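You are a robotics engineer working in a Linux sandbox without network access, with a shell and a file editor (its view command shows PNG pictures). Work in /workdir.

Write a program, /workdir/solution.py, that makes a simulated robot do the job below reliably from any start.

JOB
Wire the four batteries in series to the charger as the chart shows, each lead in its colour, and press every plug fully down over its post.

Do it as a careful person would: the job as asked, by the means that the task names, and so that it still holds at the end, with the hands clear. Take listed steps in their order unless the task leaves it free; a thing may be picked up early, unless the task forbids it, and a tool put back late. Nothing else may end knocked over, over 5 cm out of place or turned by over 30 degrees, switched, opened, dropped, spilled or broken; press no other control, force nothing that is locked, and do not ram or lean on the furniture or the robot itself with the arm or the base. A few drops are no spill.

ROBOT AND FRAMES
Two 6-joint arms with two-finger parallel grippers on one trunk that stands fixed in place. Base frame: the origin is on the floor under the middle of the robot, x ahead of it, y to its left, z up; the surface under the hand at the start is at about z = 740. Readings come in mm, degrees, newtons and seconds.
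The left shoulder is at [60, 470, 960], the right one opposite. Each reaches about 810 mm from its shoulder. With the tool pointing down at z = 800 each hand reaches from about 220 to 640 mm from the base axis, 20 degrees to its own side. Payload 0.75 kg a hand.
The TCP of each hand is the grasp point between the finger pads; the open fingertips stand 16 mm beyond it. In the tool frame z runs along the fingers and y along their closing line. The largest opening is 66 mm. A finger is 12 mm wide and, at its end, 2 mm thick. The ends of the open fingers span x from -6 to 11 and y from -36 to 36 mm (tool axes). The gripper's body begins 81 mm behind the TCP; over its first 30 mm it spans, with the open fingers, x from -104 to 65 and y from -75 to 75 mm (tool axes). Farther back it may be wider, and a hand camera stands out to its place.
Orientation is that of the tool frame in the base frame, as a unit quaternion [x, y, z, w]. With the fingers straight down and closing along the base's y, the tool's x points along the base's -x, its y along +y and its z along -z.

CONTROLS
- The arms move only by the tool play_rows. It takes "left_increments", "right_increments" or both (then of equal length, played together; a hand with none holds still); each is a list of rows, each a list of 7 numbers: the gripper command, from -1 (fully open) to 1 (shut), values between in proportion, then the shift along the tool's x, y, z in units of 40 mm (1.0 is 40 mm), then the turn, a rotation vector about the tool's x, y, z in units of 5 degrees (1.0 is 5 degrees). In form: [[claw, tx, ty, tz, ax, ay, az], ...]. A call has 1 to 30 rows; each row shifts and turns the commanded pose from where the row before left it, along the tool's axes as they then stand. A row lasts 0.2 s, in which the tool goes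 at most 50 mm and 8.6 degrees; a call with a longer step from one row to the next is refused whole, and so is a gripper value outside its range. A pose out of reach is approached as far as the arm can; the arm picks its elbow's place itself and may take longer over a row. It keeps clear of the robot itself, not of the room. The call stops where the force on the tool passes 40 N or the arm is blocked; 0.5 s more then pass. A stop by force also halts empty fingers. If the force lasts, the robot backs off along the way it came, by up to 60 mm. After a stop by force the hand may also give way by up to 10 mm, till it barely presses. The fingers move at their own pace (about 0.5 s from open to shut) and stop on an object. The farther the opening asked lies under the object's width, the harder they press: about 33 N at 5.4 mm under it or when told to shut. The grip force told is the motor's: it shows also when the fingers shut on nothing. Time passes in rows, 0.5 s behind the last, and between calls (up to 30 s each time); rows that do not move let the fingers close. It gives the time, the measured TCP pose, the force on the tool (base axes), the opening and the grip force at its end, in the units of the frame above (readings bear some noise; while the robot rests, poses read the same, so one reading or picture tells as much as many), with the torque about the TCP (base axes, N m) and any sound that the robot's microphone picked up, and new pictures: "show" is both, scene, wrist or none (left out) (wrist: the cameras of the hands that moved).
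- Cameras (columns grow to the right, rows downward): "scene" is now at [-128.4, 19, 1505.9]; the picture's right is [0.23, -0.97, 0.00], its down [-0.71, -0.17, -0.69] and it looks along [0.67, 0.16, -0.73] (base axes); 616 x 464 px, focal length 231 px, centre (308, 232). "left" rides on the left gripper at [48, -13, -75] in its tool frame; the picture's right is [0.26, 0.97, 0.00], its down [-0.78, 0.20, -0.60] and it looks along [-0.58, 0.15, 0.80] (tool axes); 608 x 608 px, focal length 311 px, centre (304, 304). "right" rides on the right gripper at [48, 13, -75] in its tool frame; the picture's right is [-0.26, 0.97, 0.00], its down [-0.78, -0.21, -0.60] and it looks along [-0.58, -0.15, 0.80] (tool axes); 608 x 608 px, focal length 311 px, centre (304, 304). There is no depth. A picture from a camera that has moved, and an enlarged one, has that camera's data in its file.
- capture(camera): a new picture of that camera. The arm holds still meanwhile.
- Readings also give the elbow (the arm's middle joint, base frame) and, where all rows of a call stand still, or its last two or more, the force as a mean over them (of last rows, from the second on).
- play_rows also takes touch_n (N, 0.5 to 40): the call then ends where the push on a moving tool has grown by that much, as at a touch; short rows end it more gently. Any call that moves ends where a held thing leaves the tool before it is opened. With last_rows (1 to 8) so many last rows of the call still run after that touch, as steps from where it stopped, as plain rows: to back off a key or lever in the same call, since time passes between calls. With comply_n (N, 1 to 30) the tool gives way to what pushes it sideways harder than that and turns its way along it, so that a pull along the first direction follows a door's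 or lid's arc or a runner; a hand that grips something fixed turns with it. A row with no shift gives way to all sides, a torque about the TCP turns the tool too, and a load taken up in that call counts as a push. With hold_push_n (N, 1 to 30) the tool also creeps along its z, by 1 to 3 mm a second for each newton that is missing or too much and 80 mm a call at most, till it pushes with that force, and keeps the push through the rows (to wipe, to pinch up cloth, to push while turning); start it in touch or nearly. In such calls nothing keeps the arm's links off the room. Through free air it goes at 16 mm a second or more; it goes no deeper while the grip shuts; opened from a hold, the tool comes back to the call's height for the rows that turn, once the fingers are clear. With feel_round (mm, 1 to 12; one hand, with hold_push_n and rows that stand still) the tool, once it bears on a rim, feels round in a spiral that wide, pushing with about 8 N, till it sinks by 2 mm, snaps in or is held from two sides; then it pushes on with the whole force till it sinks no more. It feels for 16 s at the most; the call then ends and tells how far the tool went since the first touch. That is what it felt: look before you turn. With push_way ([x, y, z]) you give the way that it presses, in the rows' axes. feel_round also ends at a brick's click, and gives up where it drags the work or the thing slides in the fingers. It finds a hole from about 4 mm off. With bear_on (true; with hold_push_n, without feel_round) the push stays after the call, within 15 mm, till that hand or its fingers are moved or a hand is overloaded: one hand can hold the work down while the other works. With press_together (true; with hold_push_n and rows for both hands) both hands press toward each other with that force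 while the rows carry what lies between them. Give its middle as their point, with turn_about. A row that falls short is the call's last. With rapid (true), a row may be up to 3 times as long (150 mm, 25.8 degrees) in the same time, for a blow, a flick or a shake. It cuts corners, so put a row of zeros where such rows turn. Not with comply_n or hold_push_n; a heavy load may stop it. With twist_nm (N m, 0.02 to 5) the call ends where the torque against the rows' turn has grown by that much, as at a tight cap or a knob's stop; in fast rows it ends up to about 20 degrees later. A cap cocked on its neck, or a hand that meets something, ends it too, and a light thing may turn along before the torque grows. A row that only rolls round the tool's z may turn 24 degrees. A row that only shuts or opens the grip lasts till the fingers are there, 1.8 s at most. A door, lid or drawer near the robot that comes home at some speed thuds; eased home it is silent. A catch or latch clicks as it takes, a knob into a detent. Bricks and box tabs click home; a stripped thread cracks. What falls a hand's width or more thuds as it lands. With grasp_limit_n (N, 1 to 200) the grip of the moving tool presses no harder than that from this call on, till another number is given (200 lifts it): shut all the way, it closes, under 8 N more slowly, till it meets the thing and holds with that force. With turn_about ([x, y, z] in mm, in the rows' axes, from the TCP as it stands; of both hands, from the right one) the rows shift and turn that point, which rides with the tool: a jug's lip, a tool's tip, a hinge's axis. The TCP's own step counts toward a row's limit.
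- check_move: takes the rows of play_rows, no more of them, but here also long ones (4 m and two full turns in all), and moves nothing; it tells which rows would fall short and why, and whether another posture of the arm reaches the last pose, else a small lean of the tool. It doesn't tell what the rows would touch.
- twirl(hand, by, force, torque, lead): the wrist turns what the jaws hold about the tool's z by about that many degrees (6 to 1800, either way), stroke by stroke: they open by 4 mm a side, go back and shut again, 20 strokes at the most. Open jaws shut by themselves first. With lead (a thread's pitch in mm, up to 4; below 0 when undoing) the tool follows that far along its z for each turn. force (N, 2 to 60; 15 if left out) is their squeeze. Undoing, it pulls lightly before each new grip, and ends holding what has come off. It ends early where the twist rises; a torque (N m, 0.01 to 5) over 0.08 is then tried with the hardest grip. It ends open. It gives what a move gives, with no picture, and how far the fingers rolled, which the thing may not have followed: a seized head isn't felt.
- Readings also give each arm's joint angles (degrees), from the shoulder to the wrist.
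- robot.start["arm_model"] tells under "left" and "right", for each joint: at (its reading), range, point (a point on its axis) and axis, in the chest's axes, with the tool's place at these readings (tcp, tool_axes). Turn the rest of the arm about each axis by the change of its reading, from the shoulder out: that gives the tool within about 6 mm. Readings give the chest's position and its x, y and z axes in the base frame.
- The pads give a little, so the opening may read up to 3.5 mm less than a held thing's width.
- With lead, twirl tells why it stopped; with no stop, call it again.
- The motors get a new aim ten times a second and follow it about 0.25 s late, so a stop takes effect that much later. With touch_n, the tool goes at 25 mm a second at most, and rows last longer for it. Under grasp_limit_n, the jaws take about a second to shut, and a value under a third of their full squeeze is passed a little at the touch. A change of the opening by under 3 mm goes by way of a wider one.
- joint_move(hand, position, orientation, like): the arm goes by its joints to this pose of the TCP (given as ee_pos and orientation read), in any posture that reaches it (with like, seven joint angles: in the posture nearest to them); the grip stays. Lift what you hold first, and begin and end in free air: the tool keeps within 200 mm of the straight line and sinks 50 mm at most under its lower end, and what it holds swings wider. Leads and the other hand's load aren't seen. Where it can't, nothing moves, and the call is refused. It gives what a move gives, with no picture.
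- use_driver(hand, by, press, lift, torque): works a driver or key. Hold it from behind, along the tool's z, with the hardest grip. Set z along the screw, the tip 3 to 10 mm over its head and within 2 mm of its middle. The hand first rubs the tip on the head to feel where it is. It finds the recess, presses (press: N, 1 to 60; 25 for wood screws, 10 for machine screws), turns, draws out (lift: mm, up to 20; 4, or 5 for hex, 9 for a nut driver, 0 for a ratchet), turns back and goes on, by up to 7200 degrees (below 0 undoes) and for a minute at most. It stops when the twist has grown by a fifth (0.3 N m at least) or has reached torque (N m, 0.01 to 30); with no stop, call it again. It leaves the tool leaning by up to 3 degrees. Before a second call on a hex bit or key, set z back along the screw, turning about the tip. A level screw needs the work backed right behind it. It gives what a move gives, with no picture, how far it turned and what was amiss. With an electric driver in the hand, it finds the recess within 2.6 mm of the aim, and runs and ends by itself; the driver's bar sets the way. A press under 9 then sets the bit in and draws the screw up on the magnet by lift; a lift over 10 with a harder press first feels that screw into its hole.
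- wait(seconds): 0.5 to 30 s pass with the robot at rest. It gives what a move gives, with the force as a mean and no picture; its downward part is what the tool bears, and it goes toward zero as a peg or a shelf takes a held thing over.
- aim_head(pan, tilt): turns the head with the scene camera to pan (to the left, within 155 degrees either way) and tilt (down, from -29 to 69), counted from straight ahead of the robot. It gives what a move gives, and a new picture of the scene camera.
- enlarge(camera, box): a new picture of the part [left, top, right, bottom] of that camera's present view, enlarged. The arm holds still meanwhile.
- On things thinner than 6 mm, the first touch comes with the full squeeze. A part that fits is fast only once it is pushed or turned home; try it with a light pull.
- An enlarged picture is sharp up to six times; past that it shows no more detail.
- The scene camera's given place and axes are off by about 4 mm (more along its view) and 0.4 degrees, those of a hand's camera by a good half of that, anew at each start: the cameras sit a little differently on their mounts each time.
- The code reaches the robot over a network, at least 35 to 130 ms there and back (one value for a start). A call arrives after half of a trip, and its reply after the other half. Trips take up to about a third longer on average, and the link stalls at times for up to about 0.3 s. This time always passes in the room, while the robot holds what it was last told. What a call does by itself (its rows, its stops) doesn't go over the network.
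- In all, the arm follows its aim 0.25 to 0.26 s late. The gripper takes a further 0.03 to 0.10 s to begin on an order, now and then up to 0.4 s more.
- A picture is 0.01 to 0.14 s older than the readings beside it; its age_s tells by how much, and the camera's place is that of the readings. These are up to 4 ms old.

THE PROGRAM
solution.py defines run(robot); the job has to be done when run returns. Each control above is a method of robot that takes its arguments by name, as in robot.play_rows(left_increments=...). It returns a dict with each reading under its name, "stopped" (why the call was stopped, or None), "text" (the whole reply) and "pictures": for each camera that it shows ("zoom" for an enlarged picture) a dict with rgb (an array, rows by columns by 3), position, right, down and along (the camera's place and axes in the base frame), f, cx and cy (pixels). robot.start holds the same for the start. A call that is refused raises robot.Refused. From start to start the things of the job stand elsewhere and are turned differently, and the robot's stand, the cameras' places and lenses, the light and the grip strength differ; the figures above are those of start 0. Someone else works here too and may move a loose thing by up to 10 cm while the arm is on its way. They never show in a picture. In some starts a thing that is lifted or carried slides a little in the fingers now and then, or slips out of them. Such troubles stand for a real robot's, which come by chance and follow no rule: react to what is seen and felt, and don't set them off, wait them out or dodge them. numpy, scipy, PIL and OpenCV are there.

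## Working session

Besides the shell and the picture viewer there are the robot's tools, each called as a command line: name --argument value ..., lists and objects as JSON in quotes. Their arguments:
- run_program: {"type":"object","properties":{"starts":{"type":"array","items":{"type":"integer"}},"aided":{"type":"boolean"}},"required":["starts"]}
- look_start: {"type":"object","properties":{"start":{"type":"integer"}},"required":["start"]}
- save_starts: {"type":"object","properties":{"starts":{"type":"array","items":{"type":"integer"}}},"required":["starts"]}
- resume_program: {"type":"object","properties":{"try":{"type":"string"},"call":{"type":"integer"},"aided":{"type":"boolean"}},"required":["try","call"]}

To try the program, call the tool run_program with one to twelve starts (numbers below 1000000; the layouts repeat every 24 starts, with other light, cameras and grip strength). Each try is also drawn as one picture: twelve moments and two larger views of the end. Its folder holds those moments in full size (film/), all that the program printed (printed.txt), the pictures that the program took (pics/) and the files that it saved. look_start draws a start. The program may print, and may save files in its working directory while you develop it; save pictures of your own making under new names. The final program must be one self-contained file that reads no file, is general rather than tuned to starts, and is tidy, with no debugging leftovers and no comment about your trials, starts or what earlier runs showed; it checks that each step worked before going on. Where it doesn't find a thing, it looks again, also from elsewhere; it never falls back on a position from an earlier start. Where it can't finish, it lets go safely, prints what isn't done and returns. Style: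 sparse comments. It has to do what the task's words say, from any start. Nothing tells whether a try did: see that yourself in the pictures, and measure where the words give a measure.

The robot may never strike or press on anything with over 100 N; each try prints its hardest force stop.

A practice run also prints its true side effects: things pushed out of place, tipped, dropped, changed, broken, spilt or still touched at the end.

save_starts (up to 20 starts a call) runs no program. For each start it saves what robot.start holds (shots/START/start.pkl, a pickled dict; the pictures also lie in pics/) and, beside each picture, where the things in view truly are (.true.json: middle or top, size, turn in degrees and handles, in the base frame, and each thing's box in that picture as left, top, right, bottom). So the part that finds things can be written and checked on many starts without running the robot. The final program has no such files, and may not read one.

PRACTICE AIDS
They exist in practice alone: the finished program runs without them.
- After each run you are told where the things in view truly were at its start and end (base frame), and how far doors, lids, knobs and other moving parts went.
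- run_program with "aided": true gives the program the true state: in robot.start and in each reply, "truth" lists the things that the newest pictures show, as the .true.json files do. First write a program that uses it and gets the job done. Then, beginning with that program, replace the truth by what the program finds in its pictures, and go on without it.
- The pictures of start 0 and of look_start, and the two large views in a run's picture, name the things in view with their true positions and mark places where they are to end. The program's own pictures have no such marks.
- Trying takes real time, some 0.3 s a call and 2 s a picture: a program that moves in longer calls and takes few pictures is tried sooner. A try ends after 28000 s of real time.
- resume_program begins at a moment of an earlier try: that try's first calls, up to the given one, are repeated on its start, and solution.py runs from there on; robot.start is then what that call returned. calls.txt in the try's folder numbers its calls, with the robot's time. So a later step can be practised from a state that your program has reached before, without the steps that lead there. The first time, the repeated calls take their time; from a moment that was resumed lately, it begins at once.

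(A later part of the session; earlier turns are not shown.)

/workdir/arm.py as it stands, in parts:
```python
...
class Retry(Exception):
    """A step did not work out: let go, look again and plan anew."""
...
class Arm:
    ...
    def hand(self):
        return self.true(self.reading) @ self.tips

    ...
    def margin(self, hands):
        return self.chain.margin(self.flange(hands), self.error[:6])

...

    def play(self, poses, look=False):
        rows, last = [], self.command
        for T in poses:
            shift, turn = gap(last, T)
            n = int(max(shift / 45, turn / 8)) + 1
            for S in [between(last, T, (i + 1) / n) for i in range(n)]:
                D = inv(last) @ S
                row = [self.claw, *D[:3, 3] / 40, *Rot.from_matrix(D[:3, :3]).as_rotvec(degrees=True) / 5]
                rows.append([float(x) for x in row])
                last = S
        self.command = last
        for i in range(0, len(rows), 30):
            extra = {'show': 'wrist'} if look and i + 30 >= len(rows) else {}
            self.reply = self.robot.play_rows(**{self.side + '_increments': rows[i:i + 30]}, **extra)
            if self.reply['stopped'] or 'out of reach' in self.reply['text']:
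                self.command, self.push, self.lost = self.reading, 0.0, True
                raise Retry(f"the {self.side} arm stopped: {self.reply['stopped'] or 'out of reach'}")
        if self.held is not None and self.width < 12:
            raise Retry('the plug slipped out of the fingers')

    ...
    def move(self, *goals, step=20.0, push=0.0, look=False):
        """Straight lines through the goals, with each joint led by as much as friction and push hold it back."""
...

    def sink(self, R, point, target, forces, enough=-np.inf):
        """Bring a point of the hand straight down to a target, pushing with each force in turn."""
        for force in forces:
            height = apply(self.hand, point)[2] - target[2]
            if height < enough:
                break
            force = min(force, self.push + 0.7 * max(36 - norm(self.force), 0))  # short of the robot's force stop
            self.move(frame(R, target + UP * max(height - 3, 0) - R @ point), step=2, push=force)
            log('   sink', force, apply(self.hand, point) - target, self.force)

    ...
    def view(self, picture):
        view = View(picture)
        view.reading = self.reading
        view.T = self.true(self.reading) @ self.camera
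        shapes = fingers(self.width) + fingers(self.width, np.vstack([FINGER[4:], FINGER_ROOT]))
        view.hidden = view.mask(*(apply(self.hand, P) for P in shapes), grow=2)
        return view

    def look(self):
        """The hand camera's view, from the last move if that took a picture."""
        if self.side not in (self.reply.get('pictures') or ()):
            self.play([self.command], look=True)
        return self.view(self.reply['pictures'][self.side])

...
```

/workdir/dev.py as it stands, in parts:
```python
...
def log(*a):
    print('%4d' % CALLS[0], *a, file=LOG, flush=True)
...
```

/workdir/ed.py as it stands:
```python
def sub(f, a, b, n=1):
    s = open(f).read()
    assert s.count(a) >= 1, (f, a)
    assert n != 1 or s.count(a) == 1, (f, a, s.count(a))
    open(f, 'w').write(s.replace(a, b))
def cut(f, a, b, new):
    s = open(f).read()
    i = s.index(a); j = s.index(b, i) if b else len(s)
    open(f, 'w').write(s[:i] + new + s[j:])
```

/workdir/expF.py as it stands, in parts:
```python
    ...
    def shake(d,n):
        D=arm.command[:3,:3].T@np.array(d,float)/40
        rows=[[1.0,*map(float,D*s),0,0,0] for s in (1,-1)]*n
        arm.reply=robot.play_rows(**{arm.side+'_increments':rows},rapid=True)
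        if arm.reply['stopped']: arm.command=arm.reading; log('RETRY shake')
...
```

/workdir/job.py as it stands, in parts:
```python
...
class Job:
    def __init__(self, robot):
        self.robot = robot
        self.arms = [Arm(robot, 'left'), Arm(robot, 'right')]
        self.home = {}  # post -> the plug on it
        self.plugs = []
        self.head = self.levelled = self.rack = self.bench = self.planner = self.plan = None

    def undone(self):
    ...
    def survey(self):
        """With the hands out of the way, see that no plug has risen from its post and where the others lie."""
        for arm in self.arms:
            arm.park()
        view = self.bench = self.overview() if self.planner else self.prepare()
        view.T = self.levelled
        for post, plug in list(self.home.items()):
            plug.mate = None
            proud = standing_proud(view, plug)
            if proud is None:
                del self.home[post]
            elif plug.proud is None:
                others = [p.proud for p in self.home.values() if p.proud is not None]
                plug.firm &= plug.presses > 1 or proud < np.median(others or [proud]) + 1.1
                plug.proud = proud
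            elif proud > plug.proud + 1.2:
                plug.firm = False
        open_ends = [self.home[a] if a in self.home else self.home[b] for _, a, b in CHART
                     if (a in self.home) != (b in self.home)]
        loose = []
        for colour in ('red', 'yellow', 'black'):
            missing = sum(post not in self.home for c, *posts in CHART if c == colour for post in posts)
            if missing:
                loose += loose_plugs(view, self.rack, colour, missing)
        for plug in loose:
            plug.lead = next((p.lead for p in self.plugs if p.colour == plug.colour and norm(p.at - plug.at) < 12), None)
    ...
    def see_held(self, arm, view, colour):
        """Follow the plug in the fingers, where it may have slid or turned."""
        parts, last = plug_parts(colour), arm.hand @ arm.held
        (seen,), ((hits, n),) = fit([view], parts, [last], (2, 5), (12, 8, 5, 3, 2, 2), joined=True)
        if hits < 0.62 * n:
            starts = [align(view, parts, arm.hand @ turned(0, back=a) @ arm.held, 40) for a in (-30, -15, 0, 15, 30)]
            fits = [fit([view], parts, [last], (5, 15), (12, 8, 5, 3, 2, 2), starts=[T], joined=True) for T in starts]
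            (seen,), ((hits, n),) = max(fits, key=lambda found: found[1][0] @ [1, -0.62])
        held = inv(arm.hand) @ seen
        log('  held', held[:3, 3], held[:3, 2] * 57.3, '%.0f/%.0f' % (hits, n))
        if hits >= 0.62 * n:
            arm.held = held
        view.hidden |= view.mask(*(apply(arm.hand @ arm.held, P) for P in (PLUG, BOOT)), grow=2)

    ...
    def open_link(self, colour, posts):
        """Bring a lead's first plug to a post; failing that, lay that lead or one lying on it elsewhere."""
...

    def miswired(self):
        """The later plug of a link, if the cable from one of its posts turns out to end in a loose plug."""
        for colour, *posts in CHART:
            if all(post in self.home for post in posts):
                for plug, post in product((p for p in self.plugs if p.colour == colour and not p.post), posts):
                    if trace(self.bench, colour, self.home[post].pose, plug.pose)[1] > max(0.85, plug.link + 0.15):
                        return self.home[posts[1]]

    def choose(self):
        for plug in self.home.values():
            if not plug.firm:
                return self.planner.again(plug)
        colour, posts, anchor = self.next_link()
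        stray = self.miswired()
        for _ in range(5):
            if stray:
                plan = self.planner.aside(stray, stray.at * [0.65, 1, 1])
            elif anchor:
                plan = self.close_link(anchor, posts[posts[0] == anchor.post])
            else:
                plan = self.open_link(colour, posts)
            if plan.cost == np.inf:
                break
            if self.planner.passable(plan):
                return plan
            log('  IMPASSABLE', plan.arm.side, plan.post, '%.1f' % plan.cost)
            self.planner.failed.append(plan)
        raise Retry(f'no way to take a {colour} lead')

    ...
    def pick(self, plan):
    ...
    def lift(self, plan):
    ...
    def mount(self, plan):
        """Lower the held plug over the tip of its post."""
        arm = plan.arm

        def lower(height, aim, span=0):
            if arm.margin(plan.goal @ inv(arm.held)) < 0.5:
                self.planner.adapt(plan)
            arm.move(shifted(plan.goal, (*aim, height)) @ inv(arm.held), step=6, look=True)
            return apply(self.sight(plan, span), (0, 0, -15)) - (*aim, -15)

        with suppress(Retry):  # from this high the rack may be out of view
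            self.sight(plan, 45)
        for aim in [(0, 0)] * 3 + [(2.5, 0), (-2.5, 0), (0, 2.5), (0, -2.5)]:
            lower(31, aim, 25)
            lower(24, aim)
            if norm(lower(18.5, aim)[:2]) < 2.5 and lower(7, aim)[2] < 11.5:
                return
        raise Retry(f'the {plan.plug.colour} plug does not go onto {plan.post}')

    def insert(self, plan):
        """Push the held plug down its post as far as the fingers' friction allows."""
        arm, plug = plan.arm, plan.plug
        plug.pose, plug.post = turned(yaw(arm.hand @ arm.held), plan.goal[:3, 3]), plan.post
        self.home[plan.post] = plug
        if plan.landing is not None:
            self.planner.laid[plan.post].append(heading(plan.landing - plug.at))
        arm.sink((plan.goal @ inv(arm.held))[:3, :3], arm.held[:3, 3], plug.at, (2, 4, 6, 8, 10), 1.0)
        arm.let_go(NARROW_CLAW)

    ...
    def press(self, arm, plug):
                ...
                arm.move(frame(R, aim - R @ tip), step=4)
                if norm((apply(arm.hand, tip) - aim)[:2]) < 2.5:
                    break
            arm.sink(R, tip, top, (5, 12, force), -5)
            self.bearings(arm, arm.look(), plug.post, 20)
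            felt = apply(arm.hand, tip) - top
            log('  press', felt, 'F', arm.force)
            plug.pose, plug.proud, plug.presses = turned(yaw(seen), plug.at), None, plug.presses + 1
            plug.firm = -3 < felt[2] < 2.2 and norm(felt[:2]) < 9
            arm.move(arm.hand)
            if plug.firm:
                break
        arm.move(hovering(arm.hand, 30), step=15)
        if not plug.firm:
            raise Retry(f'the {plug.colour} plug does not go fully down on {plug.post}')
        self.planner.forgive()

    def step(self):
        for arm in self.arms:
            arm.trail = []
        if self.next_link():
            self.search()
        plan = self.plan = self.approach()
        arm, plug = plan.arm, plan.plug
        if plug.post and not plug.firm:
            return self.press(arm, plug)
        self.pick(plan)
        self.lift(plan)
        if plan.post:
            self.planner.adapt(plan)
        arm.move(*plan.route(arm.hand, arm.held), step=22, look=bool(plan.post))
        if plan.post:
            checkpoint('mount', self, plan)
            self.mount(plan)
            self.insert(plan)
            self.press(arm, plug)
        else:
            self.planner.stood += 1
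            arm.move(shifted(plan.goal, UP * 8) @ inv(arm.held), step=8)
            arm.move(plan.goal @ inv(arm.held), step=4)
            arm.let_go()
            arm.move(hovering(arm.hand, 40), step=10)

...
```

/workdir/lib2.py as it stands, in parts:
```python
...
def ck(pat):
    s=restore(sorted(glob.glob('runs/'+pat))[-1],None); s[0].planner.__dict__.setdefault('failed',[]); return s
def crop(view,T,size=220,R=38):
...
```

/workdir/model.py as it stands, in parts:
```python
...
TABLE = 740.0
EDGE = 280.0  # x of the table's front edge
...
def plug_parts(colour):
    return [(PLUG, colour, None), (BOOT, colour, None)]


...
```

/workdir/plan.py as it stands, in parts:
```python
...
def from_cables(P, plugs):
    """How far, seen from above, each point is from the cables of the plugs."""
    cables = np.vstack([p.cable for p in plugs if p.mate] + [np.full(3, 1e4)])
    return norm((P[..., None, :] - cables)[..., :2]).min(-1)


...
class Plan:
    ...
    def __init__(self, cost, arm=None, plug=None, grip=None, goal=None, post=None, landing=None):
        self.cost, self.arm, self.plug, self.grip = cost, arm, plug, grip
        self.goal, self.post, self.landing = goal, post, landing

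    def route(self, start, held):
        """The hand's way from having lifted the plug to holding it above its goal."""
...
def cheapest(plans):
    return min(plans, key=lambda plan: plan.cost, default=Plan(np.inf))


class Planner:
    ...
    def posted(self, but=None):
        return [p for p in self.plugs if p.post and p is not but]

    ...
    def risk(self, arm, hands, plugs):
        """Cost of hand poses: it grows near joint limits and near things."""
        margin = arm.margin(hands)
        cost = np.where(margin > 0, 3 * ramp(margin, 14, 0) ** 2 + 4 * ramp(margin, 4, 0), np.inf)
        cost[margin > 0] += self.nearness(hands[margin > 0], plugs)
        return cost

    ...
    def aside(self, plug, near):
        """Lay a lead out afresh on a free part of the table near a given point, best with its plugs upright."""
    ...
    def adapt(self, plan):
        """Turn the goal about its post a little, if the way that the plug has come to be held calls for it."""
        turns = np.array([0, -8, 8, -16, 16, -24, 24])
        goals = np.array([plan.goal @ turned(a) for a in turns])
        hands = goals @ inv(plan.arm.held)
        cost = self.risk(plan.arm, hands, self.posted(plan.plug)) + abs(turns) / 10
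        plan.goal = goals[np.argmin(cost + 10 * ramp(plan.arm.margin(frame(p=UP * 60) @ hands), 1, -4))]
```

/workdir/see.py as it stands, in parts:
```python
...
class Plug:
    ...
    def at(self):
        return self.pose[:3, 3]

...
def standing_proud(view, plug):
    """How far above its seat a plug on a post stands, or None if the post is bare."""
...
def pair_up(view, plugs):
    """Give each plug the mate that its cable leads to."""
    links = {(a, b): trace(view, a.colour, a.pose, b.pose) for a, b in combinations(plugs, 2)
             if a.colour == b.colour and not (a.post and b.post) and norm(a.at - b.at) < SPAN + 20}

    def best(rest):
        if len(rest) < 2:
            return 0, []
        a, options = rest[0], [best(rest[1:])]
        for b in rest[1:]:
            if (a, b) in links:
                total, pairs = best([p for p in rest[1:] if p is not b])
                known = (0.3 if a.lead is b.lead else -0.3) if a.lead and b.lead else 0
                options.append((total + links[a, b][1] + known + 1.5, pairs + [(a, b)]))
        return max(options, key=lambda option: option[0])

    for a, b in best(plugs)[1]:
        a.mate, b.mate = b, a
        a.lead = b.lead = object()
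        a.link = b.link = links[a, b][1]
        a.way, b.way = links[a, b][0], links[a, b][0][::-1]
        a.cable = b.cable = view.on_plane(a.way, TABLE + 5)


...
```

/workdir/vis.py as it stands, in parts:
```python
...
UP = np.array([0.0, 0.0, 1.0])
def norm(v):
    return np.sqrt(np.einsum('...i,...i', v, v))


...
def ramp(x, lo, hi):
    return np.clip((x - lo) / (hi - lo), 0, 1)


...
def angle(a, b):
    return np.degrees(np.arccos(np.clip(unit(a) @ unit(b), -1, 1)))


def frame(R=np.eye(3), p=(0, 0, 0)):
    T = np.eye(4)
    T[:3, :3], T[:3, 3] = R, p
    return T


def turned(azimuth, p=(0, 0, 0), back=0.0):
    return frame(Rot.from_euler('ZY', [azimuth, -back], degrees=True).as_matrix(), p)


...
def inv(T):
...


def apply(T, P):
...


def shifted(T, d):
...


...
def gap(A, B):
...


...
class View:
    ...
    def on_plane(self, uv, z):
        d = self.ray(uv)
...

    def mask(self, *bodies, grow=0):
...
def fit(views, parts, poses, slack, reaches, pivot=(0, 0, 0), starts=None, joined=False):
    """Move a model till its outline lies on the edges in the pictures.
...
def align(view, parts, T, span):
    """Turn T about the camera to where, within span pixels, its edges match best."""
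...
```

```bash
cd /workdir; cat t35.py; echo ------; cat expF.py; echo ------; cat lib2.py; echo -----; cat t28.py; echo ----; cat t22.py; cat ed.py; cat sm.sh; cat lg.sh; ls runs; du -sh runs; df -h . | tail -1
```

```text
exec(open('lib2.py').read())
import json
for s in range(24):
    th=json.load(open(f'shots/{s}/pics/000_scene.true.json'))['things']
    odd=[(t['name'],np.round(t['centre'],1).tolist(),t.get('size')) for t in th if 'plug' in t['name'] and abs(t['centre'][2]-755)>0.6]
    print(s,odd)
for f in sorted(glob.glob('runs/*/ck_0006_plan*')):
    job=ck(f[5:])[0]
    out=[]
    for a in job.plugs:
        for b in job.plugs:
            if b is a or b is a.mate or not b.mate or id(b)<id(b.mate): continue
            t=np.linspace(0,1,len(b.way)); 
            z=TABLE+2.5+9.5*ramp(np.minimum(t,1-t),0.3,0.05)
            C=job.bench.on_plane(b.way,z[:,None]); C=np.vstack([np.linspace(p,q,5) for p,q in zip(C,C[1:])])
            d=norm((C-a.at)[:,:2]).min(); d0=norm((b.cable-a.at)[:,:2]).min()
            if d<30: out.append('%s%s-%s %.1f (%.1f)'%(a.colour[0],a.at[:2].round(),b.colour[0],d,d0))
    print(f[5:18],int(f.split('start')[1].split('/')[0])%24,out)
------

def run(robot):
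    robot = Counting(robot)
    job = Job(robot)
    job.survey()
    def dist(a,b):
        t=np.linspace(0,1,len(b.way))
        z=TABLE+2.5+9.5*ramp(np.minimum(t,1-t),0.3,0.05)
        C=job.bench.on_plane(b.way,z[:,None]); C=np.vstack([np.linspace(p,q,5) for p,q in zip(C,C[1:])])
        return norm((C-a.at)[:,:2]).min()
    rider,plug=min(((a,b) for a in job.plugs for b in job.plugs if b is not a and b is not a.mate and b.mate),key=lambda ab:dist(*ab)+norm(ab[0].at-ab[1].at)/1e3)
    def choose():
        return cheapest(Plan(c.min(),arm,plug,GRIPS[c.argmin()],plug.pose) for arm in job.arms for c in [job.planner.take(arm,plug)])
    job.choose=choose
    plan=job.approach(); arm=plan.arm
    def snap(t):
        r=robot.play_rows(**{arm.side+'_increments':[[arm.claw,0,0,0,0,0,0]]},show='both')
        th=r['truth']; th=th['things'] if isinstance(th,dict) else th
        log('SNAP',t,[[round(v) for v in x['centre']] for x in th if x['name']==rider.colour+' plug' and min(norm((x['centre']-p.at)[:2]) for p in (rider,rider.mate))<75])
    def shake(d,n):
        D=arm.command[:3,:3].T@np.array(d,float)/40
        rows=[[1.0,*map(float,D*s),0,0,0] for s in (1,-1)]*n
        arm.reply=robot.play_rows(**{arm.side+'_increments':rows},rapid=True)
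        if arm.reply['stopped']: arm.command=arm.reading; log('RETRY shake')
    try:
        job.pick(plan); snap('grip')
        home=arm.hand; d=(rider.at-plug.at)*[1,1,0]; D=norm(d); log('SNAP D',D,rider.at)
        arm.move(shifted(home,UP*(0.6*D+25)+0.15*d),step=8); snap('up')
        for k in range(2): robot.wait(seconds=5); snap('wait')
        for k in range(2): shake((0,0,45),4); snap('shake45')
        arm.move(shifted(home,UP*(D+70)+0.5*d),step=8); snap('high')
        robot.wait(seconds=5); snap('wait')
        shake((0,0,60),4); snap('shake60')
    except Retry as e:
        log('RETRY',e)
------
import glob,sys,os
os.chdir('/workdir')
exec(''.join(open(f).read() for f in 'vis.py dev.py model.py see.py kin.py arm.py plan.py job.py'.split()))
from mont import mont
def ck(pat):
    s=restore(sorted(glob.glob('runs/'+pat))[-1],None); s[0].planner.__dict__.setdefault('failed',[]); return s
def crop(view,T,size=220,R=38):
    x,y=view.project(T[:3,3]); r=R*view.scale(T[:3,3]); k=size/(2*r)
    M=np.array([[k,0,size/2-k*x],[0,k,size/2-k*y]])
    im=cv2.warpAffine(np.clip(view.rgb[:,:,::-1]**0.75*175,0,255).astype(np.uint8),M,(size,size),flags=cv2.INTER_CUBIC)
    f=lambda P:(view.project(apply(T,P))@M[:,:2].T+M[:,2]).astype(np.int32)
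    cv2.polylines(im,[f(lathe([(11,15)]))],True,(255,0,0),1)
    cv2.polylines(im,[f(lathe([(11,-15)]))],True,(0,160,0),1)
    cv2.polylines(im,[f([[11,0,-3],[21,0,-3]])],False,(255,0,255),2)
    return im
-----
# re-run the survey + choose on saved pictures of a run, in order
exec(open('lib2.py').read())
prev=None
for pat in sys.argv[1:]:
    job=ck(pat)[0]
    for p in job.plugs: p.__dict__.setdefault('link',0); p.lead=None
    job.planner.tables={}
    t=time.time(); p=job.choose()
    print(pat,'%.0fs'%(time.time()-t),p.arm.side,p.plug.colour,p.plug.at.round(),p.plug.post,'->',p.post or p.goal[:3,3].round(),'boot %.0f'%yaw(p.goal),'' if p.landing is None else 'lay %.0f'%heading(p.landing-p.goal[:3,3]),'cost %.1f'%p.cost, 'az %.0f tilt %.0f' % (heading(-p.grip[:3, 0]), np.degrees(np.arcsin(-p.grip[2, 0]))))
----
# dry run: t22.py layouts [seed] ; draws viz/dry_<layout>.png
exec(open('lib2.py').read())
import json
rng=np.random.default_rng(int(sys.argv[2]) if len(sys.argv)>2 else 1)
def draw(job,P,text):
    im=np.full((260,520,3),235,np.uint8); f=lambda p:(int(260-p[1]*0.48),int(260-(p[0]-230)*0.48))
    for b in BLOCKS[:5]: cv2.fillConvexPoly(im,cv2.convexHull(np.array([f(q) for q in apply(job.rack,box(*b))])),(150,200,150))
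    cv2.line(im,f((EDGE,500)),f((EDGE,-500)),(0,0,0))
    for p in P:
        c={'red':(0,0,220),'yellow':(0,180,220),'black':(0,0,0)}[p.colour]
        cv2.circle(im,f(p.at),6,c,-1 if p.pose[2,2]>.5 else 2); cv2.line(im,f(p.at),f(p.at+p.pose[:3,2]*30),(255,0,0),1)
        if p.mate: cv2.line(im,f(p.at),f(p.mate.at),c,2)
    cv2.putText(im,text,(4,16),0,0.5,(255,0,255),1); return im
def crosses(a,b):
    o=lambda p,q,r:np.sign((q-p)[0]*(r-p)[1]-(q-p)[1]*(r-p)[0])
    return o(a.at,a.mate.at,b.at)!=o(a.at,a.mate.at,b.mate.at) and o(b.at,b.mate.at,a.at)!=o(b.at,b.mate.at,a.mate.at)
for s in [int(x) for x in sys.argv[1].split(',')]:
    t0=time.time()
    job=ck('035_start62/ck_0006_plan*')[0]; job.above=lambda p:[]
    th=json.load(open(f'shots/{s}/pics/000_scene.true.json'))['things']
    P=[Plug(t['name'].split()[0],turned(t['yaw'],np.array(t['centre'])-4.5*toward(t['yaw'])+[job.rack[0,3]-551,0,0])) for t in th if 'plug' in t['name']]
    for a in P:
        a.mate=min((b for b in P if b is not a and b.colour==a.colour),key=lambda b:norm(b.at-apply(a.pose,(220,0,0))),default=None)
        if a.mate: a.cable=np.linspace(a.at,a.mate.at,30)
    out=[]; ims=[]
    for k in range(18):
        job.plugs=P; job.planner.plugs=[]; job.planner.update(list(P))
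        if k==0: job.planner.tables={}
        if not job.next_link(): break
        try: p=job.choose()
        except Retry as e: out.append(str(e)); break
        imp=len(job.planner.failed)
        out.append('%s%s %.0f%s'%(p.arm.side[0],(p.post or ('ASIDE' if p.landing is not None else 'STAND')).replace('charger','C').replace(' ',''),p.cost,'!' if imp else ''))
        A=p.plug
        if A.post: out[-1]+='RELAY'; del job.home[A.post]; A.post=None
        ims.append(draw(job,P,'%d next %s %s'%(s,out[-1],A.at[:2].round())))
        A.pose=p.goal.copy() if p.post else turned(yaw(p.goal),(*p.goal[:2,3],755))
        if p.post: A.post=p.post; A.firm=True; job.home[p.post]=A; job.planner.forgive()
        else: job.planner.stood+=1
        if p.landing is not None and A.mate:
            a=heading(p.landing-A.at)
            if p.post:
                job.planner.laid[p.post].append(a)
                keep=LYING; LYING=[(rng.choice([20,25,30,35,52,55,70,78])+rng.uniform(-3,3),rng.choice([-8,0,10,15,20,40,60,68]))]
                A.mate.pose=shifted(landings(A.pose,wrap(yaw(p.goal)-a))[0],toward(a)*rng.uniform(-9,9)); LYING=keep
            else: A.mate.pose=turned(a+180,A.at+220*toward(a))
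        if A.mate: A.cable=A.mate.cable=np.linspace(A.at,A.mate.at,30)
    mont(ims,3,'viz/dry_%d.png'%s,1)
    print(s,'%.0fs'%(time.time()-t0),' | '.join(out),flush=True)
def sub(f, a, b, n=1):
    s = open(f).read()
    assert s.count(a) >= 1, (f, a)
    assert n != 1 or s.count(a) == 1, (f, a, s.count(a))
    open(f, 'w').write(s.replace(a, b))
def cut(f, a, b, new):
    s = open(f).read()
    i = s.index(a); j = s.index(b, i) if b else len(s)
    open(f, 'w').write(s[:i] + new + s[j:])
# sm.sh glob : one line per event
for d in runs/$1; do echo "== $d"; grep -E 'PLAN|IMPASS|search|RETRY|FREE|second|TRAILS|margin|press' $d/log.txt | sed 's/  */ /g;s/\[ /[/g;s/ \]/]/g;s/\.\([] ]\)/\1/g' | cut -c1-${2:-170}; done
# lg.sh [run glob] : compact log of the last (or given) run
d=$(ls -d runs/${1:-*} | tail -1); grep -v 'CAL\|   rack' $d/log.txt | sed 's/  */ /g;s/\[ /[/g;s/ \]/]/g'
004_start0
005_start0
006_start1
007_start0
008_start0
009_start0
010_start0
011_start0
012_start10
012_start19
012_start20
012_start23
012_start3
013_start26
013_start29
013_start31
013_start38
013_start43
013_start47
014_start26
015_start26
016_start26
017_start26
017_start29
018_start26
019_start26
019_start29
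019_start43
020_start26
020_start29
021_start26
021_start29
021_start38
022_start26
023_start26
024_start26
025_start26
026_start26
027_start26
028_start26
029_start26
030_start26
031_start26
032_start50
033_start52
034_start53
035_start62
035_start65
036_start56
036_start58
036_start86
036_start89
037_start89
038_start100
038_start101
038_start102
038_start103
038_start105
038_start107
038_start108
038_start109
038_start111
038_start113
038_start117
038_start118
039_start120
039_start123
039_start125
039_start137
039_start139
039_start143
040_start149
040_start161
040_start173
040_start185
040_start197
040_start221
041_start125
041_start149
041_start173
041_start221
041_start245
041_start269
042_start120
042_start143
042_start149
042_start161
042_start173
042_start221
16G	runs
/dev/vda        252G   18G   64G  22% /
```

```bash
cd /workdir; cp job.py job_v5.py; cp plan.py plan_v5.py; cp arm.py arm_v5.py; cp see.py see_v5.py
python3 - <<'E'
from ed import *
sub('see.py', """        a.cable = b.cable = view.on_plane(a.way, TABLE + 5)
""", """        # A cable sags to the table between its plugs.
        a.cable = b.cable = view.on_plane(a.way, TABLE + 2.5 + 9.5 * ramp(abs(np.linspace([-1], [1], len(a.way))), 0.4, 0.9))
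""")
sub('plan.py', """        self.goal, self.post, self.landing = goal, post, landing
""", """        self.goal, self.post, self.landing = goal, post, landing
        self.caught = False  # whether another lead has to be shaken off
""")
sub('arm.py', """    def play(self, poses, look=False):
        rows, last = [], self.command
        for T in poses:
            shift, turn = gap(last, T)
            n = int(max(shift / 45, turn / 8)) + 1
""", """    def play(self, poses, look=False, rapid=False):
        rows, last = [], self.command
        for T in poses:
            shift, turn = gap(last, T)
            n = 1 if rapid else int(max(shift / 45, turn / 8)) + 1
""")
sub('arm.py', """            extra = {'show': 'wrist'} if look and i + 30 >= len(rows) else {}
""", """            extra = {'show': 'wrist'} if look and i + 30 >= len(rows) else {'rapid': True} if rapid else {}
""")
sub('arm.py', """    def sink(self, R""", """    def shake(self):
        if self.margin(shifted(self.hand, 60 * UP)) > 1:
            self.play([shifted(self.command, 60 * UP), self.command] * 4, rapid=True)

    def sink(self, R""")
sub('job.py', """        self.plugs = []
        self.head =""", """        self.plugs = []
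        self.shaken = 0
        self.head =""")
cut('job.py', """        for post, plug in list(self.home.items()):
            plug.mate = None""", """        open_ends = [""", """        heights = {post: standing_proud(view, plug) for post, plug in self.home.items()}
        self.home = {post: plug for post, plug in self.home.items() if heights[post] is not None}
        for post, plug in self.home.items():
            plug.mate = None
            if plug.proud is None:
                plug.proud = heights[post]
            usual = np.median([heights[other] for other in self.home])
            if heights[post] > plug.proud + 1.2 or heights[post] > usual + 1.1 and plug.presses < 2:
                plug.firm = False
""")
sub('job.py', """    def miswired(self):""", """    def untangle(self):
        \"\"\"Lay a lead elsewhere if it is caught on another, a plug of the one on the cable of the other.\"\"\"
        loose = [p for p in self.plugs if p.mate and not p.post and not p.mate.post]
        caught = [(a, b) for a, b in product(loose, loose) if b not in (a, a.mate) and from_cables(a.at, [b]) < 12.5]
        if not caught or self.shaken >= 3:
            return None
        plug, other = min(caught, key=lambda pair: from_cables(pair[0].at, pair[1:]))
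        spot = other.cable[norm((other.cable - plug.at)[:, :2]).argmin()]
        log('  CAUGHT', plug.colour, plug.at, other.colour, (spot - plug.at)[:2])
        # The cable springs away as it comes free, so it is the one to hold if that would be off the table.
        risky = spot[0] < plug.at[0] - 4 and min(other.at[0], other.mate.at[0]) < EDGE + 70
        plan = cheapest(self.planner.aside(p, (p.at + p.mate.at) / 2) for p in ((other, other.mate) if risky else (plug,)))
        plan.caught = True
        return plan if plan.cost < np.inf else None

    def miswired(self):""")
sub('job.py', "                plan = self.open_link(colour, posts)\n", "                plan = self.untangle() or self.open_link(colour, posts)\n")
sub('job.py', """        self.pick(plan)
        self.lift(plan)
        if plan.post:
            self.planner.adapt(plan)
        arm.move(*plan.route(arm.hand, arm.held), step=22, look=bool(plan.post))
""", """        self.shaken += plan.caught
        self.pick(plan)
        self.lift(plan)
        if plan.post:
            self.planner.adapt(plan)
        route = plan.route(arm.hand, arm.held)
        for _ in range(2 * plan.caught):
            arm.move(route.pop(0), step=10)
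            arm.shake()
        arm.move(*route, step=22, look=bool(plan.post))
""")
sub('job.py', "plug.firm = -3 < felt[2] < 2.2", "plug.firm = -6 < felt[2] < 2.2")
sub('job.py', """        self.home[plan.post] = plug
        if plan.landing""", """        plug.sights = []
        self.home[plan.post] = plug
        if plan.landing""")
E
grep -n "sights" *.py | grep -v "^t[0-9]\|_v[0-9]\|^ok_\|^exp\|solution"; grep -n "held" runs/038_start100/log.txt | sed -n 1,200p | cut -c1-120 | tail -60; ls runs/03[5-8]*/ck_*mount* | wc -l
```

```text
job.py:117:        plug.sights = plug.sights[:1] + plug.sights[1:][-1:] + [(view, centre)]
job.py:118:        poses, share = fit_plug(*zip(*plug.sights), plug.colour, plug.anchor)
job.py:322:        plug.sights = []
see.py:174:        self.sights = []  # views of the plug, each with where its middle is in it
see.py:230:        found[-1][1].sights = [(view, pose[:3, 3].copy())]
201: 123   held [ 9.4  0.5 15.9] [-44.   -0.1 -36.7] 74/110
205: 124   held [ 9.4  0.6 16. ] [-44.    0.4 -36.8] 82/109
209: 125   held [ 9.3  0.4 16.2] [-43.7  -0.4 -37. ] 78/108
213: 126   held [ 9.3  0.4 16.2] [-44.   -0.1 -36.7] 79/108
218: 127   held [ 9.3  0.1 16.5] [-44.2  -1.7 -36.4] 81/107
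222: 128   held [ 9.4  0.6 15.9] [-44.7   0.4 -35.8] 76/108
226: 129   held [ 9.5  0.5 15.8] [-43.9   0.  -36.8] 72/109
230: 130   held [ 9.4  0.6 16.1] [-43.9   0.7 -36.9] 80/109
234: 131   held [ 9.5  0.4 16. ] [-43.6  -0.1 -37.2] 83/109
238: 132   held [ 9.3  0.2 16.6] [-44.   -0.7 -36.8] 83/108
242: 133   held [ 9.3  0.3 16.2] [-43.9  -0.2 -36.8] 80/108
246: 134   held [ 9.7  0.4 15.8] [-43.2   0.  -37.7] 79/109
250: 135   held [ 9.5  0.3 16. ] [-43.5  -0.2 -37.3] 80/109
254: 136   held [ 9.3  0.1 16.6] [-43.7  -0.8 -37. ] 83/108
258: 137   held [ 9.3  0.2 16.5] [-43.6  -0.4 -37.2] 80/109
286: 164   held [4.2 0.1 9.9] [-29.9   0.1 -48.9] 63/73
287: 166   held [4.5 0.  9.5] [-28.1  -0.1 -49.9] 60/73
291: 167   held [4.3 0.1 9.7] [-29.   -0.4 -49.4] 55/73
295: 168   held [4.3 0.1 9.7] [-29.4   0.1 -49.2] 54/74
299: 169   held [4.2 0.1 9.9] [-29.4  -0.1 -49.2] 50/74
303: 170   held [4.2 0.  9.8] [-32.4   0.5 -47.3] 50/73
332: 193   held [ 8.5  0.1 18.9] [-43.7   0.8 -37.1] 76/104
333: 195   held [ 8.6 -0.  19. ] [-43.2  -0.1 -37.6] 70/103
336: 196   held [ 8.5  0.1 19. ] [-43.4   0.4 -37.4] 69/104
340: 197   held [ 8.6  0.2 18.8] [-43.4   0.3 -37.4] 73/104
344: 198   held [ 8.7  0.2 18.8] [-43.3   0.5 -37.5] 76/104
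348: 199   held [ 8.9  0.4 18.3] [-43.7   0.4 -37.1] 71/104
378: 224   held [ 1.9  0.1 10.4] [-35.1   0.5 -45.3] 53/68
379: 227   held [ 2.4  0.3 10.4] [-35.7   1.  -44.8] 53/70
383: 228   held [ 2.5  0.3 10.6] [-34.2   1.3 -46. ] 56/71
387: 229   held [ 2.4  0.2 10.7] [-33.4   0.6 -46.5] 50/69
391: 230   held [ 2.6  0.2 10.2] [-35.4   0.9 -45. ] 53/69
395: 231   held [ 2.4  0.3 10.6] [-34.6   1.2 -45.7] 54/71
399: 232   held [ 2.5  0.2 10.4] [-35.2   0.8 -45.2] 51/70
403: 233   held [ 2.7  0.1 10.1] [-34.8   0.6 -45.5] 51/69
407: 234   held [ 2.5  0.3 10.3] [-36.1   0.9 -44.5] 54/71
440: 260   held [ 6.5 -0.3 19.2] [-43.7   0.7 -37.1] 71/92
441: 261 RETRY the left arm stopped: stopped in row 14 (left hand): the held thing left the tool; the commanded pose is 
463: 275   held [0.7 0.1 8.5] [-26.8   1.  -50.6] 49/66
464: 277   held [2.7 2.1 5.1] [-28.2  10.3 -48.8] 20/72
468: 278   held [ 4.5 -0.1 16.7] [ 14.2  -0.1 -55.5] 34/75
472: 279   held [ 4.4 -0.  16.9] [ 13.8  -0.  -55.6] 36/76
476: 280   held [ 4.7 -0.2 16.2] [ 14.4  -0.4 -55.5] 35/74
480: 281   held [2.2 2.3 5.9] [-29.7  10.6 -47.8] 21/73
484: 282   held [ 4.8 -0.2 16.1] [ 14.3  -0.6 -55.5] 35/76
488: 283   held [ 4.6 -0.1 16.4] [ 14.3  -0.4 -55.5] 37/75
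492: 284   held [ 4.6 -0.1 16.4] [ 14.4  -0.4 -55.5] 36/75
496: 285   held [ 4.7 -0.1 16.4] [ 14.   -0.5 -55.6] 32/75
500: 286   held [2.3 2.1 5.9] [-29.4   9.7 -48.2] 21/71
504: 287   held [ 4.1  0.1 17.5] [ 13.3   0.  -55.7] 34/75
508: 288   held [ 4.5 -0.2 16.4] [ 14.5  -0.3 -55.4] 33/74
512: 289   held [ 4.6 -0.1 16.4] [ 14.2  -0.5 -55.5] 35/76
516: 290   held [2.5 1.9 5.2] [-26.8   8.6 -49.9] 24/76
520: 291   held [ 4.4 -0.1 16.6] [ 14.5  -0.1 -55.4] 35/75
524: 292   held [ 4.4 -0.  16.7] [ 14.   -0.5 -55.6] 34/75
529: 293   held [ 4.5 -0.  16.6] [ 13.9  -0.5 -55.6] 34/75
533: 294   held [ 4.4 -0.1 16.5] [ 14.4  -0.3 -55.5] 34/75
537: 295   held [ 4.5 -0.1 16.4] [ 14.4  -0.4 -55.5] 35/75
541: 296   held [ 4.9  0.  16.2] [ 10.7  -1.  -56.3] 28/75
546: 297   held [ 4.8  0.  16.4] [  9.7  -0.4 -56.5] 34/75
161
```

```bash
cd /workdir; cat > t36.py <<'E'
exec(open('lib2.py').read())
def wide(arm,view,colour):
    parts,last=plug_parts(colour),arm.hand@arm.held
    def f(T,start,slack):
        (seen,),((hits,n),)=fit([view],parts,[T],slack,(12,8,5,3,2,2),starts=[start],joined=True)
        return hits/(n+1),seen,n
    s0=f(last,last,(2,5))
    if s0[0]>=0.62: return s0,None,None
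    old=max((f(last,align(view,parts,arm.hand@turned(0,back=a)@arm.held,40),(5,15)) for a in (-30,-15,0,15,30)),key=lambda r:(r[0]-0.62)*r[2])
    T=[arm.hand@turned(0,back=a)@arm.held@turned(b) for a,b in product(range(-60,61,20),(-40,0,40))]
    new=max((f(t,align(view,parts,t,40),(5,12)) for t in T),key=lambda r:(r[0]-0.3)*r[2])
    return s0,old,new
ims=[]
files=sorted(glob.glob('runs/03[5-8]*/ck_*mount*'))[int(sys.argv[1])::2]
for fn in files:
    job,plan=ck(fn[5:]); arm=plan.arm; view=arm.look(); t=time.time()
    r=wide(arm,view,plan.plug.colour)
    if r[1] is None: continue
    last=arm.hand@arm.held
    print(fn[5:-10],plan.plug.colour[0],'%.1fs'%(time.time()-t),' | '.join('%.2f n%d d%.1f a%.0f ax%.0f y%.1f'%(x[0],x[2],*gap(last,x[1]),angle(last[:3,2],x[1][:3,2]),(inv(arm.hand)@x[1])[1,3]) for x in r),flush=True)
    ims.append(np.hstack([crop(view,x[1],150,30) for x in r[::2]]))
pickle.dump(ims,open('viz/h%s.pkl'%sys.argv[1],'wb'))
E
(python3 t36.py 0 > a.txt 2>&1 &); python3 t36.py 1 > b.txt 2>&1; sleep 20; cat a.txt b.txt
```

```text
035_start65/ck_0196 b 1.0s 0.59 n99 d0.2 a1 ax1 y0.2 | 0.59 n99 d0.2 a2 ax1 y0.1 | 0.59 n99 d0.2 a1 ax1 y0.2
036_start56/ck_0275 y 1.0s 0.60 n108 d0.3 a1 ax0 y-0.1 | 0.61 n108 d0.9 a4 ax2 y-0.3 | 0.68 n88 d0.6 a40 ax1 y-0.3
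036_start58/ck_0239 y 0.9s 0.59 n100 d0.5 a2 ax2 y-0.4 | 0.61 n100 d0.3 a5 ax3 y-0.3 | 0.60 n100 d0.3 a7 ax5 y-0.2
038_start100/ck_0016 b 0.8s 0.59 n78 d1.0 a3 ax2 y0.3 | 0.62 n75 d0.1 a1 ax1 y0.1 | 0.61 n75 d1.3 a3 ax2 y0.3
035_start62/ck_0414 r 0.6s 0.43 n68 d0.2 a3 ax3 y-0.4 | 0.45 n72 d1.5 a7 ax7 y-0.6 | 0.49 n71 d10.9 a45 ax39 y-2.3
035_start65/ck_0165 b 0.8s 0.57 n67 d0.6 a2 ax1 y0.2 | 0.60 n67 d1.4 a4 ax4 y0.4 | 0.60 n68 d1.3 a4 ax4 y0.4
036_start56/ck_0305 r 0.9s 0.51 n73 d0.5 a11 ax3 y-0.2 | 0.51 n74 d2.3 a14 ax9 y-0.6 | 0.51 n75 d3.9 a18 ax14 y-0.9
036_start58/ck_0269 r 0.9s 0.46 n69 d0.1 a2 ax2 y-0.2 | 0.45 n68 d0.1 a6 ax4 y-0.2 | 0.50 n73 d0.9 a26 ax4 y-0.0
036_start86/ck_0287 r 1.0s 0.62 n71 d0.5 a8 ax3 y-0.2 | 0.62 n72 d0.9 a9 ax5 y-0.3 | 0.62 n77 d2.3 a13 ax10 y-0.5
036_start89/ck_0160 y 1.0s 0.39 n76 d3.7 a11 ax10 y0.8 | 0.73 n79 d11.7 a29 ax26 y-0.2 | 0.74 n79 d11.7 a29 ax26 y-0.2
038_start100/ck_0277 y 0.9s 0.22 n71 d2.2 a6 ax6 y1.6 | 0.28 n72 d4.5 a10 ax10 y2.1 | 0.74 n76 d8.9 a58 ax43 y-0.2
038_start105/ck_0260 y 0.8s 0.60 n94 d0.5 a1 ax1 y-0.2 | 0.61 n94 d0.6 a1 ax1 y-0.2 | 0.66 n79 d0.6 a48 ax1 y-0.2
038_start108/ck_0015 b 0.5s 0.57 n68 d1.4 a5 ax4 y0.2 | 0.57 n69 d1.6 a10 ax5 y0.2 | 0.59 n69 d1.9 a6 ax6 y0.3
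038_start109/ck_0247 y 0.9s 0.56 n106 d1.3 a3 ax2 y-0.4 | 0.61 n102 d0.3 a10 ax1 y-0.2 | 0.61 n104 d1.6 a4 ax4 y-0.3
038_start117/ck_0030 b 0.8s 0.50 n73 d0.7 a3 ax3 y0.1 | 0.53 n73 d1.3 a6 ax6 y0.3 | 0.53 n72 d2.3 a42 ax10 y0.5
038_start118/ck_0292 r 0.8s 0.62 n64 d0.2 a2 ax1 y-0.1 | 0.63 n65 d1.0 a6 ax4 y-0.2 | 0.61 n67 d0.7 a9 ax4 y-0.1
```

```bash
cd /workdir; python3 - <<'E'
from ed import *
cut('job.py', """        parts, last = plug_parts(colour), arm.hand @ arm.held
""", """        view.hidden |= view.mask(*(apply(arm.hand @ arm.held, P)""", """        def fitted(expected, start, slack):
            (pose,), ((hits, n),) = fit([view], parts, [expected], slack, (12, 8, 5, 3, 2, 2), starts=[start], joined=True)
            return hits / (n + 1e-9), pose

        parts, last = plug_parts(colour), arm.hand @ arm.held
        share, seen = fitted(last, last, (2, 5))
        enough = np.clip(share + 0.2, 0.45, 0.62)
        if share < enough:
            far = share < 0.42
            turns = product(range(-60, 61, 20), (0, -40, 40)) if far else product(range(-30, 31, 15), (0,))
            poses = [arm.hand @ turned(0, back=a) @ arm.held @ turned(b) for a, b in turns]
            share, seen = max((fitted(T if far else last, align(view, parts, T, 40), (5, 15)) for T in poses),
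                              key=lambda found: found[0] - gap(found[1], last)[1] / 800)
        held = inv(arm.hand) @ seen  #dev
        log('  held', held[:3, 3], held[:3, 2] * 57.3, '%.2f' % share, 'TURNED %.0f' % gap(held, arm.held)[1] if share >= enough and gap(held, arm.held)[1] > 15 else '')
        if share >= enough:
            arm.held = inv(arm.hand) @ seen
""")
cut('plan.py', """        turns = np.array([0, -8, 8""", None, """        turns = np.arange(-48, 49, 8)
        goals = np.array([plan.goal @ turned(a) for a in turns])
        hands = goals @ inv(plan.arm.held)
        cost = self.risk(plan.arm, hands, self.posted(plan.plug)) + abs(turns) / 10 + 6 * ramp(abs(turns), 24, 48)
        cost += 10 * ramp(plan.arm.margin(frame(p=UP * 60) @ hands), 1, -4)
        log('   adapt', turns[cost.argmin()], '%.1f' % cost.min())
        if cost.min() == np.inf:
            raise Retry(f'the {plan.plug.colour} plug cannot go onto {plan.post} the way it is held')
        plan.goal, plan.grip = goals[cost.argmin()], inv(plan.arm.held)
""")
sub('job.py', """            if arm.margin(plan.goal @ inv(arm.held)) < 0.5:
""", """            if arm.margin(plan.goal @ inv(arm.held)) < 0.5 or gap(arm.held, inv(plan.grip))[1] > 12:
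""")
sub('job.py', """            if norm(lower(18.5, aim)[:2]) < 2.5 and lower(7, aim)[2] < 11.5:
                return
""", """            if norm(lower(18.5, aim)[:2]) < 2.5:
                foot = lower(7, aim)
                if foot[2] < 11.5 and norm(foot[:2]) < 6:
                    return
""")
E
cat > t37.py <<'E'
exec(open('lib2.py').read())
def log(*a):
    s=' '.join(map(str,a))
    if 'adapt' in s and (float(a[2])>5 or a[1]!=0) or 'TURNED' in s: print(fn[5:-10],s,flush=True)
files=sorted(glob.glob('runs/03[5-8]*/ck_*mount*'))[int(sys.argv[1])::2]
for fn in files:
    job,plan=ck(fn[5:]); arm=plan.arm; view=arm.look(); t=time.time()
    job.see_held(arm,view,plan.plug.colour)
    try: job.planner.adapt(plan)
    except Retry as e: print(e)
E
(python3 t37.py 0 > a.txt 2>&1 &); python3 t37.py 1 > b.txt 2>&1; sleep 10; cat a.txt b.txt; grep -n "plan.grip\|\.grip\b" job.py plan.py | cut -c1-160
```

```text
035_start62/ck_0251    adapt -8 1.4
036_start56/ck_0126    adapt 8 1.4
036_start58/ck_0172    adapt -8 3.4
036_start86/ck_0256    adapt 8 1.8
038_start100/ck_0166    adapt 8 1.0
036_start89/ck_0160   held [ 3.8 -0.2 21.7] [ -6.    1.6 -57. ] 0.75 TURNED 29
036_start89/ck_0160    adapt -48 inf
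the yellow plug cannot go onto 2 - the way it is held
036_start89/ck_0209    adapt 32 11.5
038_start100/ck_0277   held [ 4.5 -0.2 16.5] [ 14.6   0.1 -55.4] 0.75 TURNED 58
038_start100/ck_0277    adapt 8 1.5
038_start108/ck_0356    adapt 8 1.6
038_start109/ck_0047    adapt 8 0.8
job.py:253:            log('PLAN', arm.side, plug.colour, desc(plug.pose), '->', plan.post or plan.goal[:3, 3], 'boot %.0f' % yaw(plan.goal), '' if plan.landing
job.py:258:            arm.travel(arm.within_reach(hovering(plug.pose @ plan.grip, 70)), look=True)
job.py:263:            if plan.arm is arm and plan.plug is plug and gap(arm.hand, plug.pose @ plan.grip)[1] < 22:
job.py:271:            arm.move(hovering(plug.pose @ plan.grip, height), step=10, look=True)
job.py:282:            miss = (inv(plug.pose @ plan.grip) @ arm.hand)[:3, 3]
job.py:286:        arm.grip(1)
job.py:288:        by_ends = abs(plan.grip[2, 1]) > 0.5
job.py:311:            if arm.margin(plan.goal @ inv(arm.held)) < 0.5 or gap(arm.held, inv(plan.grip))[1] > 12:
job.py:360:            arm.grip(1, look=True)
plan.py:91:        self.cost, self.arm, self.plug, self.grip = cost, arm, plug, grip
plan.py:151:        return sum(2 * ramp(likeness(grips, plan.grip), 2.7, 3) for plan in self.failed if plan.arm is arm)
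plan.py:389:        start = shifted(plan.plug.pose @ plan.grip, UP * 35)
plan.py:390:        path = straight(start, plan.route(start, inv(plan.grip)), 40)
plan.py:405:        plan.goal, plan.grip = goals[cost.argmin()], inv(plan.arm.held)
```

```bash
cd /workdir; sh lg.sh 036_start89 | awk '$1>=150 && $1<=222' | cut -c1-200 | grep -v "proud\|route room" | head -90
```

```text
 152 survey r[333 308]0.80/1~0.8 r[381 93]0.79/0~0.8 y[425 -127]0.80/1~1.0 y[433 92]0.79/1~1.0 y[326 39]0.79/0~1.0 y[354 257]0.73/3~1.0
 152 PLAN right yellow p[425.5 -127. 755.3] tilt 1 boot 84/-0 -> 2 - boot -180 lay -135 cost 9.3 grip az -150 tilt 35 [57. 69. 48. -35. 84. 133.]
 154 inspect 0.80 p[427.2 -128.8 752.7] tilt 0 boot 86/0 off [1.8 -1.8 -2.6]
 155 near 28 79/95 p[425.5 -127. 755.] tilt 0 boot 86/-0 miss [-8.1 2.4 -28.2]
 156 near 0 81/111 p[425.5 -127. 755.] tilt 2 boot 85/-2 miss [0.9 -1.5 0.2]
 157 width 21.1
 158 held [0.9 0.1 10.3] [-30.4 -0.9 -48.5] 55/72
 160 held [3.8 -0.2 21.7] [-6. 1.5 -57.] 59/79
 160 foot [-9.5 0.6 24.7] lean [-21.8 -11.3] F [-11.2 -15.5 -0.7]
 160 margin -33.29425769440454 [49. 78. -0. -3. 96. 6.] 5/6
 160 RETRY the right arm cannot go that way
 162 TRAILS [2.3 0.9 13.] [-12.2 -12.8 19.1]
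 168 survey r[381 93]0.79/0~0.8 r[333 308]0.78/1~0.8 y[326 39]0.79/0~1.0 y[431 -138]0.78/2~1.0 y[395 -37]0.72/90~1.0 y[355 257]0.72/1~1.0
 168 PLAN right yellow p[431.1 -138.2 755.4] tilt 2 boot 48/2 -> 2 - boot -180 lay -135 cost 10.9 grip az -110 tilt 40 [57. 67. 52. -39. 82. 132.]
 169 inspect 0.77 p[433. -139.8 753.2] tilt 2 boot 48/2 off [1.8 -1.6 -2.1]
 170 near 28 83/107 p[431.1 -138.2 755.3] tilt 3 boot 45/2 miss [-7.8 1.3 -26.9]
 171 near 0 95/125 p[431.1 -138.2 755.3] tilt 2 boot 45/2 miss [-2.4 0.5 1.1]
 172 width 20.5
 173 held [9. 0.1 17.7] [-36.2 0. -44.4] 73/100
 176 held [9.1 0.3 17.4] [-37.2 0.2 -43.6] 74/101
 176 foot [-17.5 -3.5 39.4] lean [0.3 1.7] F [-11.4 -11.8 -1.4]
 177 held [9.1 0.3 17.6] [-36.4 0.2 -44.3] 74/101
 177 foot [0.9 -0.1 30.8] lean [-0.5 -0.5] F [-13.1 -11.4 -0.5]
 178 held [9.1 0.3 17.5] [-36.5 0.3 -44.1] 72/101
 178 foot [-0.2 0.1 25.] lean [0.1 0.] F [-13.2 -12.3 -0.7]
 179 held [9.1 0.2 17.7] [-36.4 0.3 -44.3] 75/101
 179 foot [2.1 1.8 21.7] lean [-0.3 -0.6] F [2.5 2.7 4.2]
 180 held [9.1 0.2 17.6] [-36.2 0.3 -44.4] 76/101
 180 foot [-0.3 -1.1 23.] lean [0.1 0.2] F [3.9 3.4 -6.3]
 181 held [9.1 0.2 17.6] [-36.3 0.2 -44.3] 75/101
 181 foot [0.3 1.8 27.4] lean [-0.1 -0.2] F [-0.8 -0.4 -4.7]
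 182 held [9.1 0.2 17.6] [-36.1 0.3 -44.5] 74/102
 182 foot [-1.5 0.9 16.] lean [0. -0.3] F [3.2 3.4 2.9]
 183 held [9.3 0.2 17.3] [-36.7 0.2 -44.] 75/100
 183 foot [-0.4 -0.8 8.] lean [0.5 0.6] F [0.2 -0.7 5.7]
 184 sink 2 [-0.4 -0.5 5.5] [10.5 10. 2.2]
 185 sink 4 [-0.3 -0.6 2.5] [2.6 3.4 9.4]
 186 sink 6 [-0.4 -0.8 0.1] [-4.3 -5.8 11.8]
 190 posted 2 - [-0.2 -0.5 -0.2] lean [0.4 0.6] 90/120 core 1.00
 192 sink 5 [0.8 -0.9 0.2] [13.4 13.6 7.1]
 193 sink 12 [0.9 -1. -0.1] [-3.6 -3.6 15.5]
 194 sink 20 [0.3 -1.6 0.] [14.4 14.3 19.4]
 195 press [0.3 -1.3 -0.1] F [14.7 14. 19.8]
 201 survey r[333 308]0.79/1~0.8 r[381 93]0.79/0~0.8 y[326 39]0.79/0~1.0 y[355 257]0.71/1~1.0 y[393 -46]0.70/90~1.0
 201 FREE 2 - D 147 az -146 p[393.1 -46.1 751.] tilt 90 boot 75/5 top rel -50 share 0.70 link 0.96
 201 PLAN left yellow p[393.1 -46.1 751.] tilt 90 boot 75/5 -> 3 + boot -160 cost 6.5 grip az 100 tilt 60 [-65. 62. 62. 37. 36. 103.]
 203 inspect 0.76 p[380.3 -54.4 748.3] tilt 90 boot 74/7 off [-12.8 -8.3 -2.7]
 204 near 28 80/100 p[393.1 -46.1 751.1] tilt 88 boot 73/9 miss [10.4 2.4 -27.6]
 205 near 0 96/130 p[393.1 -46.1 751.1] tilt 91 boot 75/10 miss [2.6 0.5 0.9]
 206 width 20.1
 207 held [8.2 -0.3 14.6] [-51. 0.6 -26.1] 76/101
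 209 held [8.3 -0.2 14.4] [-51.2 0.4 -25.6] 71/99
 209 foot [-8.1 -1.9 62.2] lean [-0.3 -0.9] F [7.9 -6.9 -2.6]
 209 margin -0.7649411058577572 [-43. 67. 40. -36. 12. 39.] 6/7
 210 held [8.3 -0.1 14.4] [-51.3 0.1 -25.5] 70/97
 210 foot [-1.8 0.5 29.6] lean [0.5 -1.] F [-3.2 3.5 3.1]
 210 margin -0.8701531266071362 [-43. 68. 40. -44. 11. 48.] 1/2
 211 held [8.3 -0.1 14.4] [-51.3 0.3 -25.5] 71/97
 211 foot [-2. -3.7 24.2] lean [0. 0.3] F [-1.6 0.6 3.6]
 211 margin -2.2129909648585753 [-45. 68. 41. -13. 7. 14.] 1/6
 212 held [8.6 -0.1 14.2] [-51.1 0. -25.9] 73/98
 212 foot [-0.5 -0.6 17.] lean [-0.2 -1.4] F [-8. 12.2 3.7]
 213 held [8.6 -0.1 14.2] [-51.2 0.2 -25.6] 73/99
 213 foot [-1. -5.8 14.] lean [-0.6 0.7] F [3.6 -5. 0.9]
 214 held [8.6 -0.1 14.3] [-51.5 -0.1 -25.2] 71/98
 214 foot [-1.6 1.8 18.8] lean [1.3 -0.9] F [-0.9 2.7 -3.]
 215 held [8.6 -0.1 14.2] [-51.3 -0.1 -25.4] 73/98
 215 foot [-0.9 0.1 19.4] lean [0.2 -0.] F [9. -14.3 -5.7]
 216 held [8.6 -0.1 14.1] [-51.1 0.1 -26.] 75/99
 216 foot [-1.2 -0.8 15.9] lean [-0.7 -0.4] F [9.6 -14.7 -8.5]
 217 held [8.6 -0.1 14.1] [-51.1 -0.1 -25.9] 71/97
 217 foot [1.2 -0.5 12.4] lean [-0.4 0.2] F [-7.1 9.2 4.8]
 218 TRAILS [-0.8 -0.3 -14.6] [10.6 -14.9 -7.7]
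 218 held [8.6 -0.1 14.] [-51.2 -0.6 -25.7] 70/96
 218 foot [-2. 0.2 16.2] lean [1.3 -1.2] F [10.6 -14.9 -7.7]
 219 held [8.6 -0.1 14.1] [-51.5 -0.3 -25.1] 71/98
 219 foot [-1. 0.6 24.6] lean [0.8 -0.2] F [8.2 -13.8 -6.3]
 220 held [8.6 -0.1 14.2] [-51.5 -0.5 -25.1] 72/98
 220 foot [1.5 1. 18.7] lean [0.1 -0.3] F [-6.2 8.6 4.]
 221 held [8.7 0. 13.8] [-52. -0.9 -24.1] 74/99
 221 foot [0.4 -0.2 11.] lean [-0.2 -0.7] F [4.4 -8.3 -3.5]
 222 sink 2 [-0. 0.1 9.1] [-7.9 11. 7.5]
```

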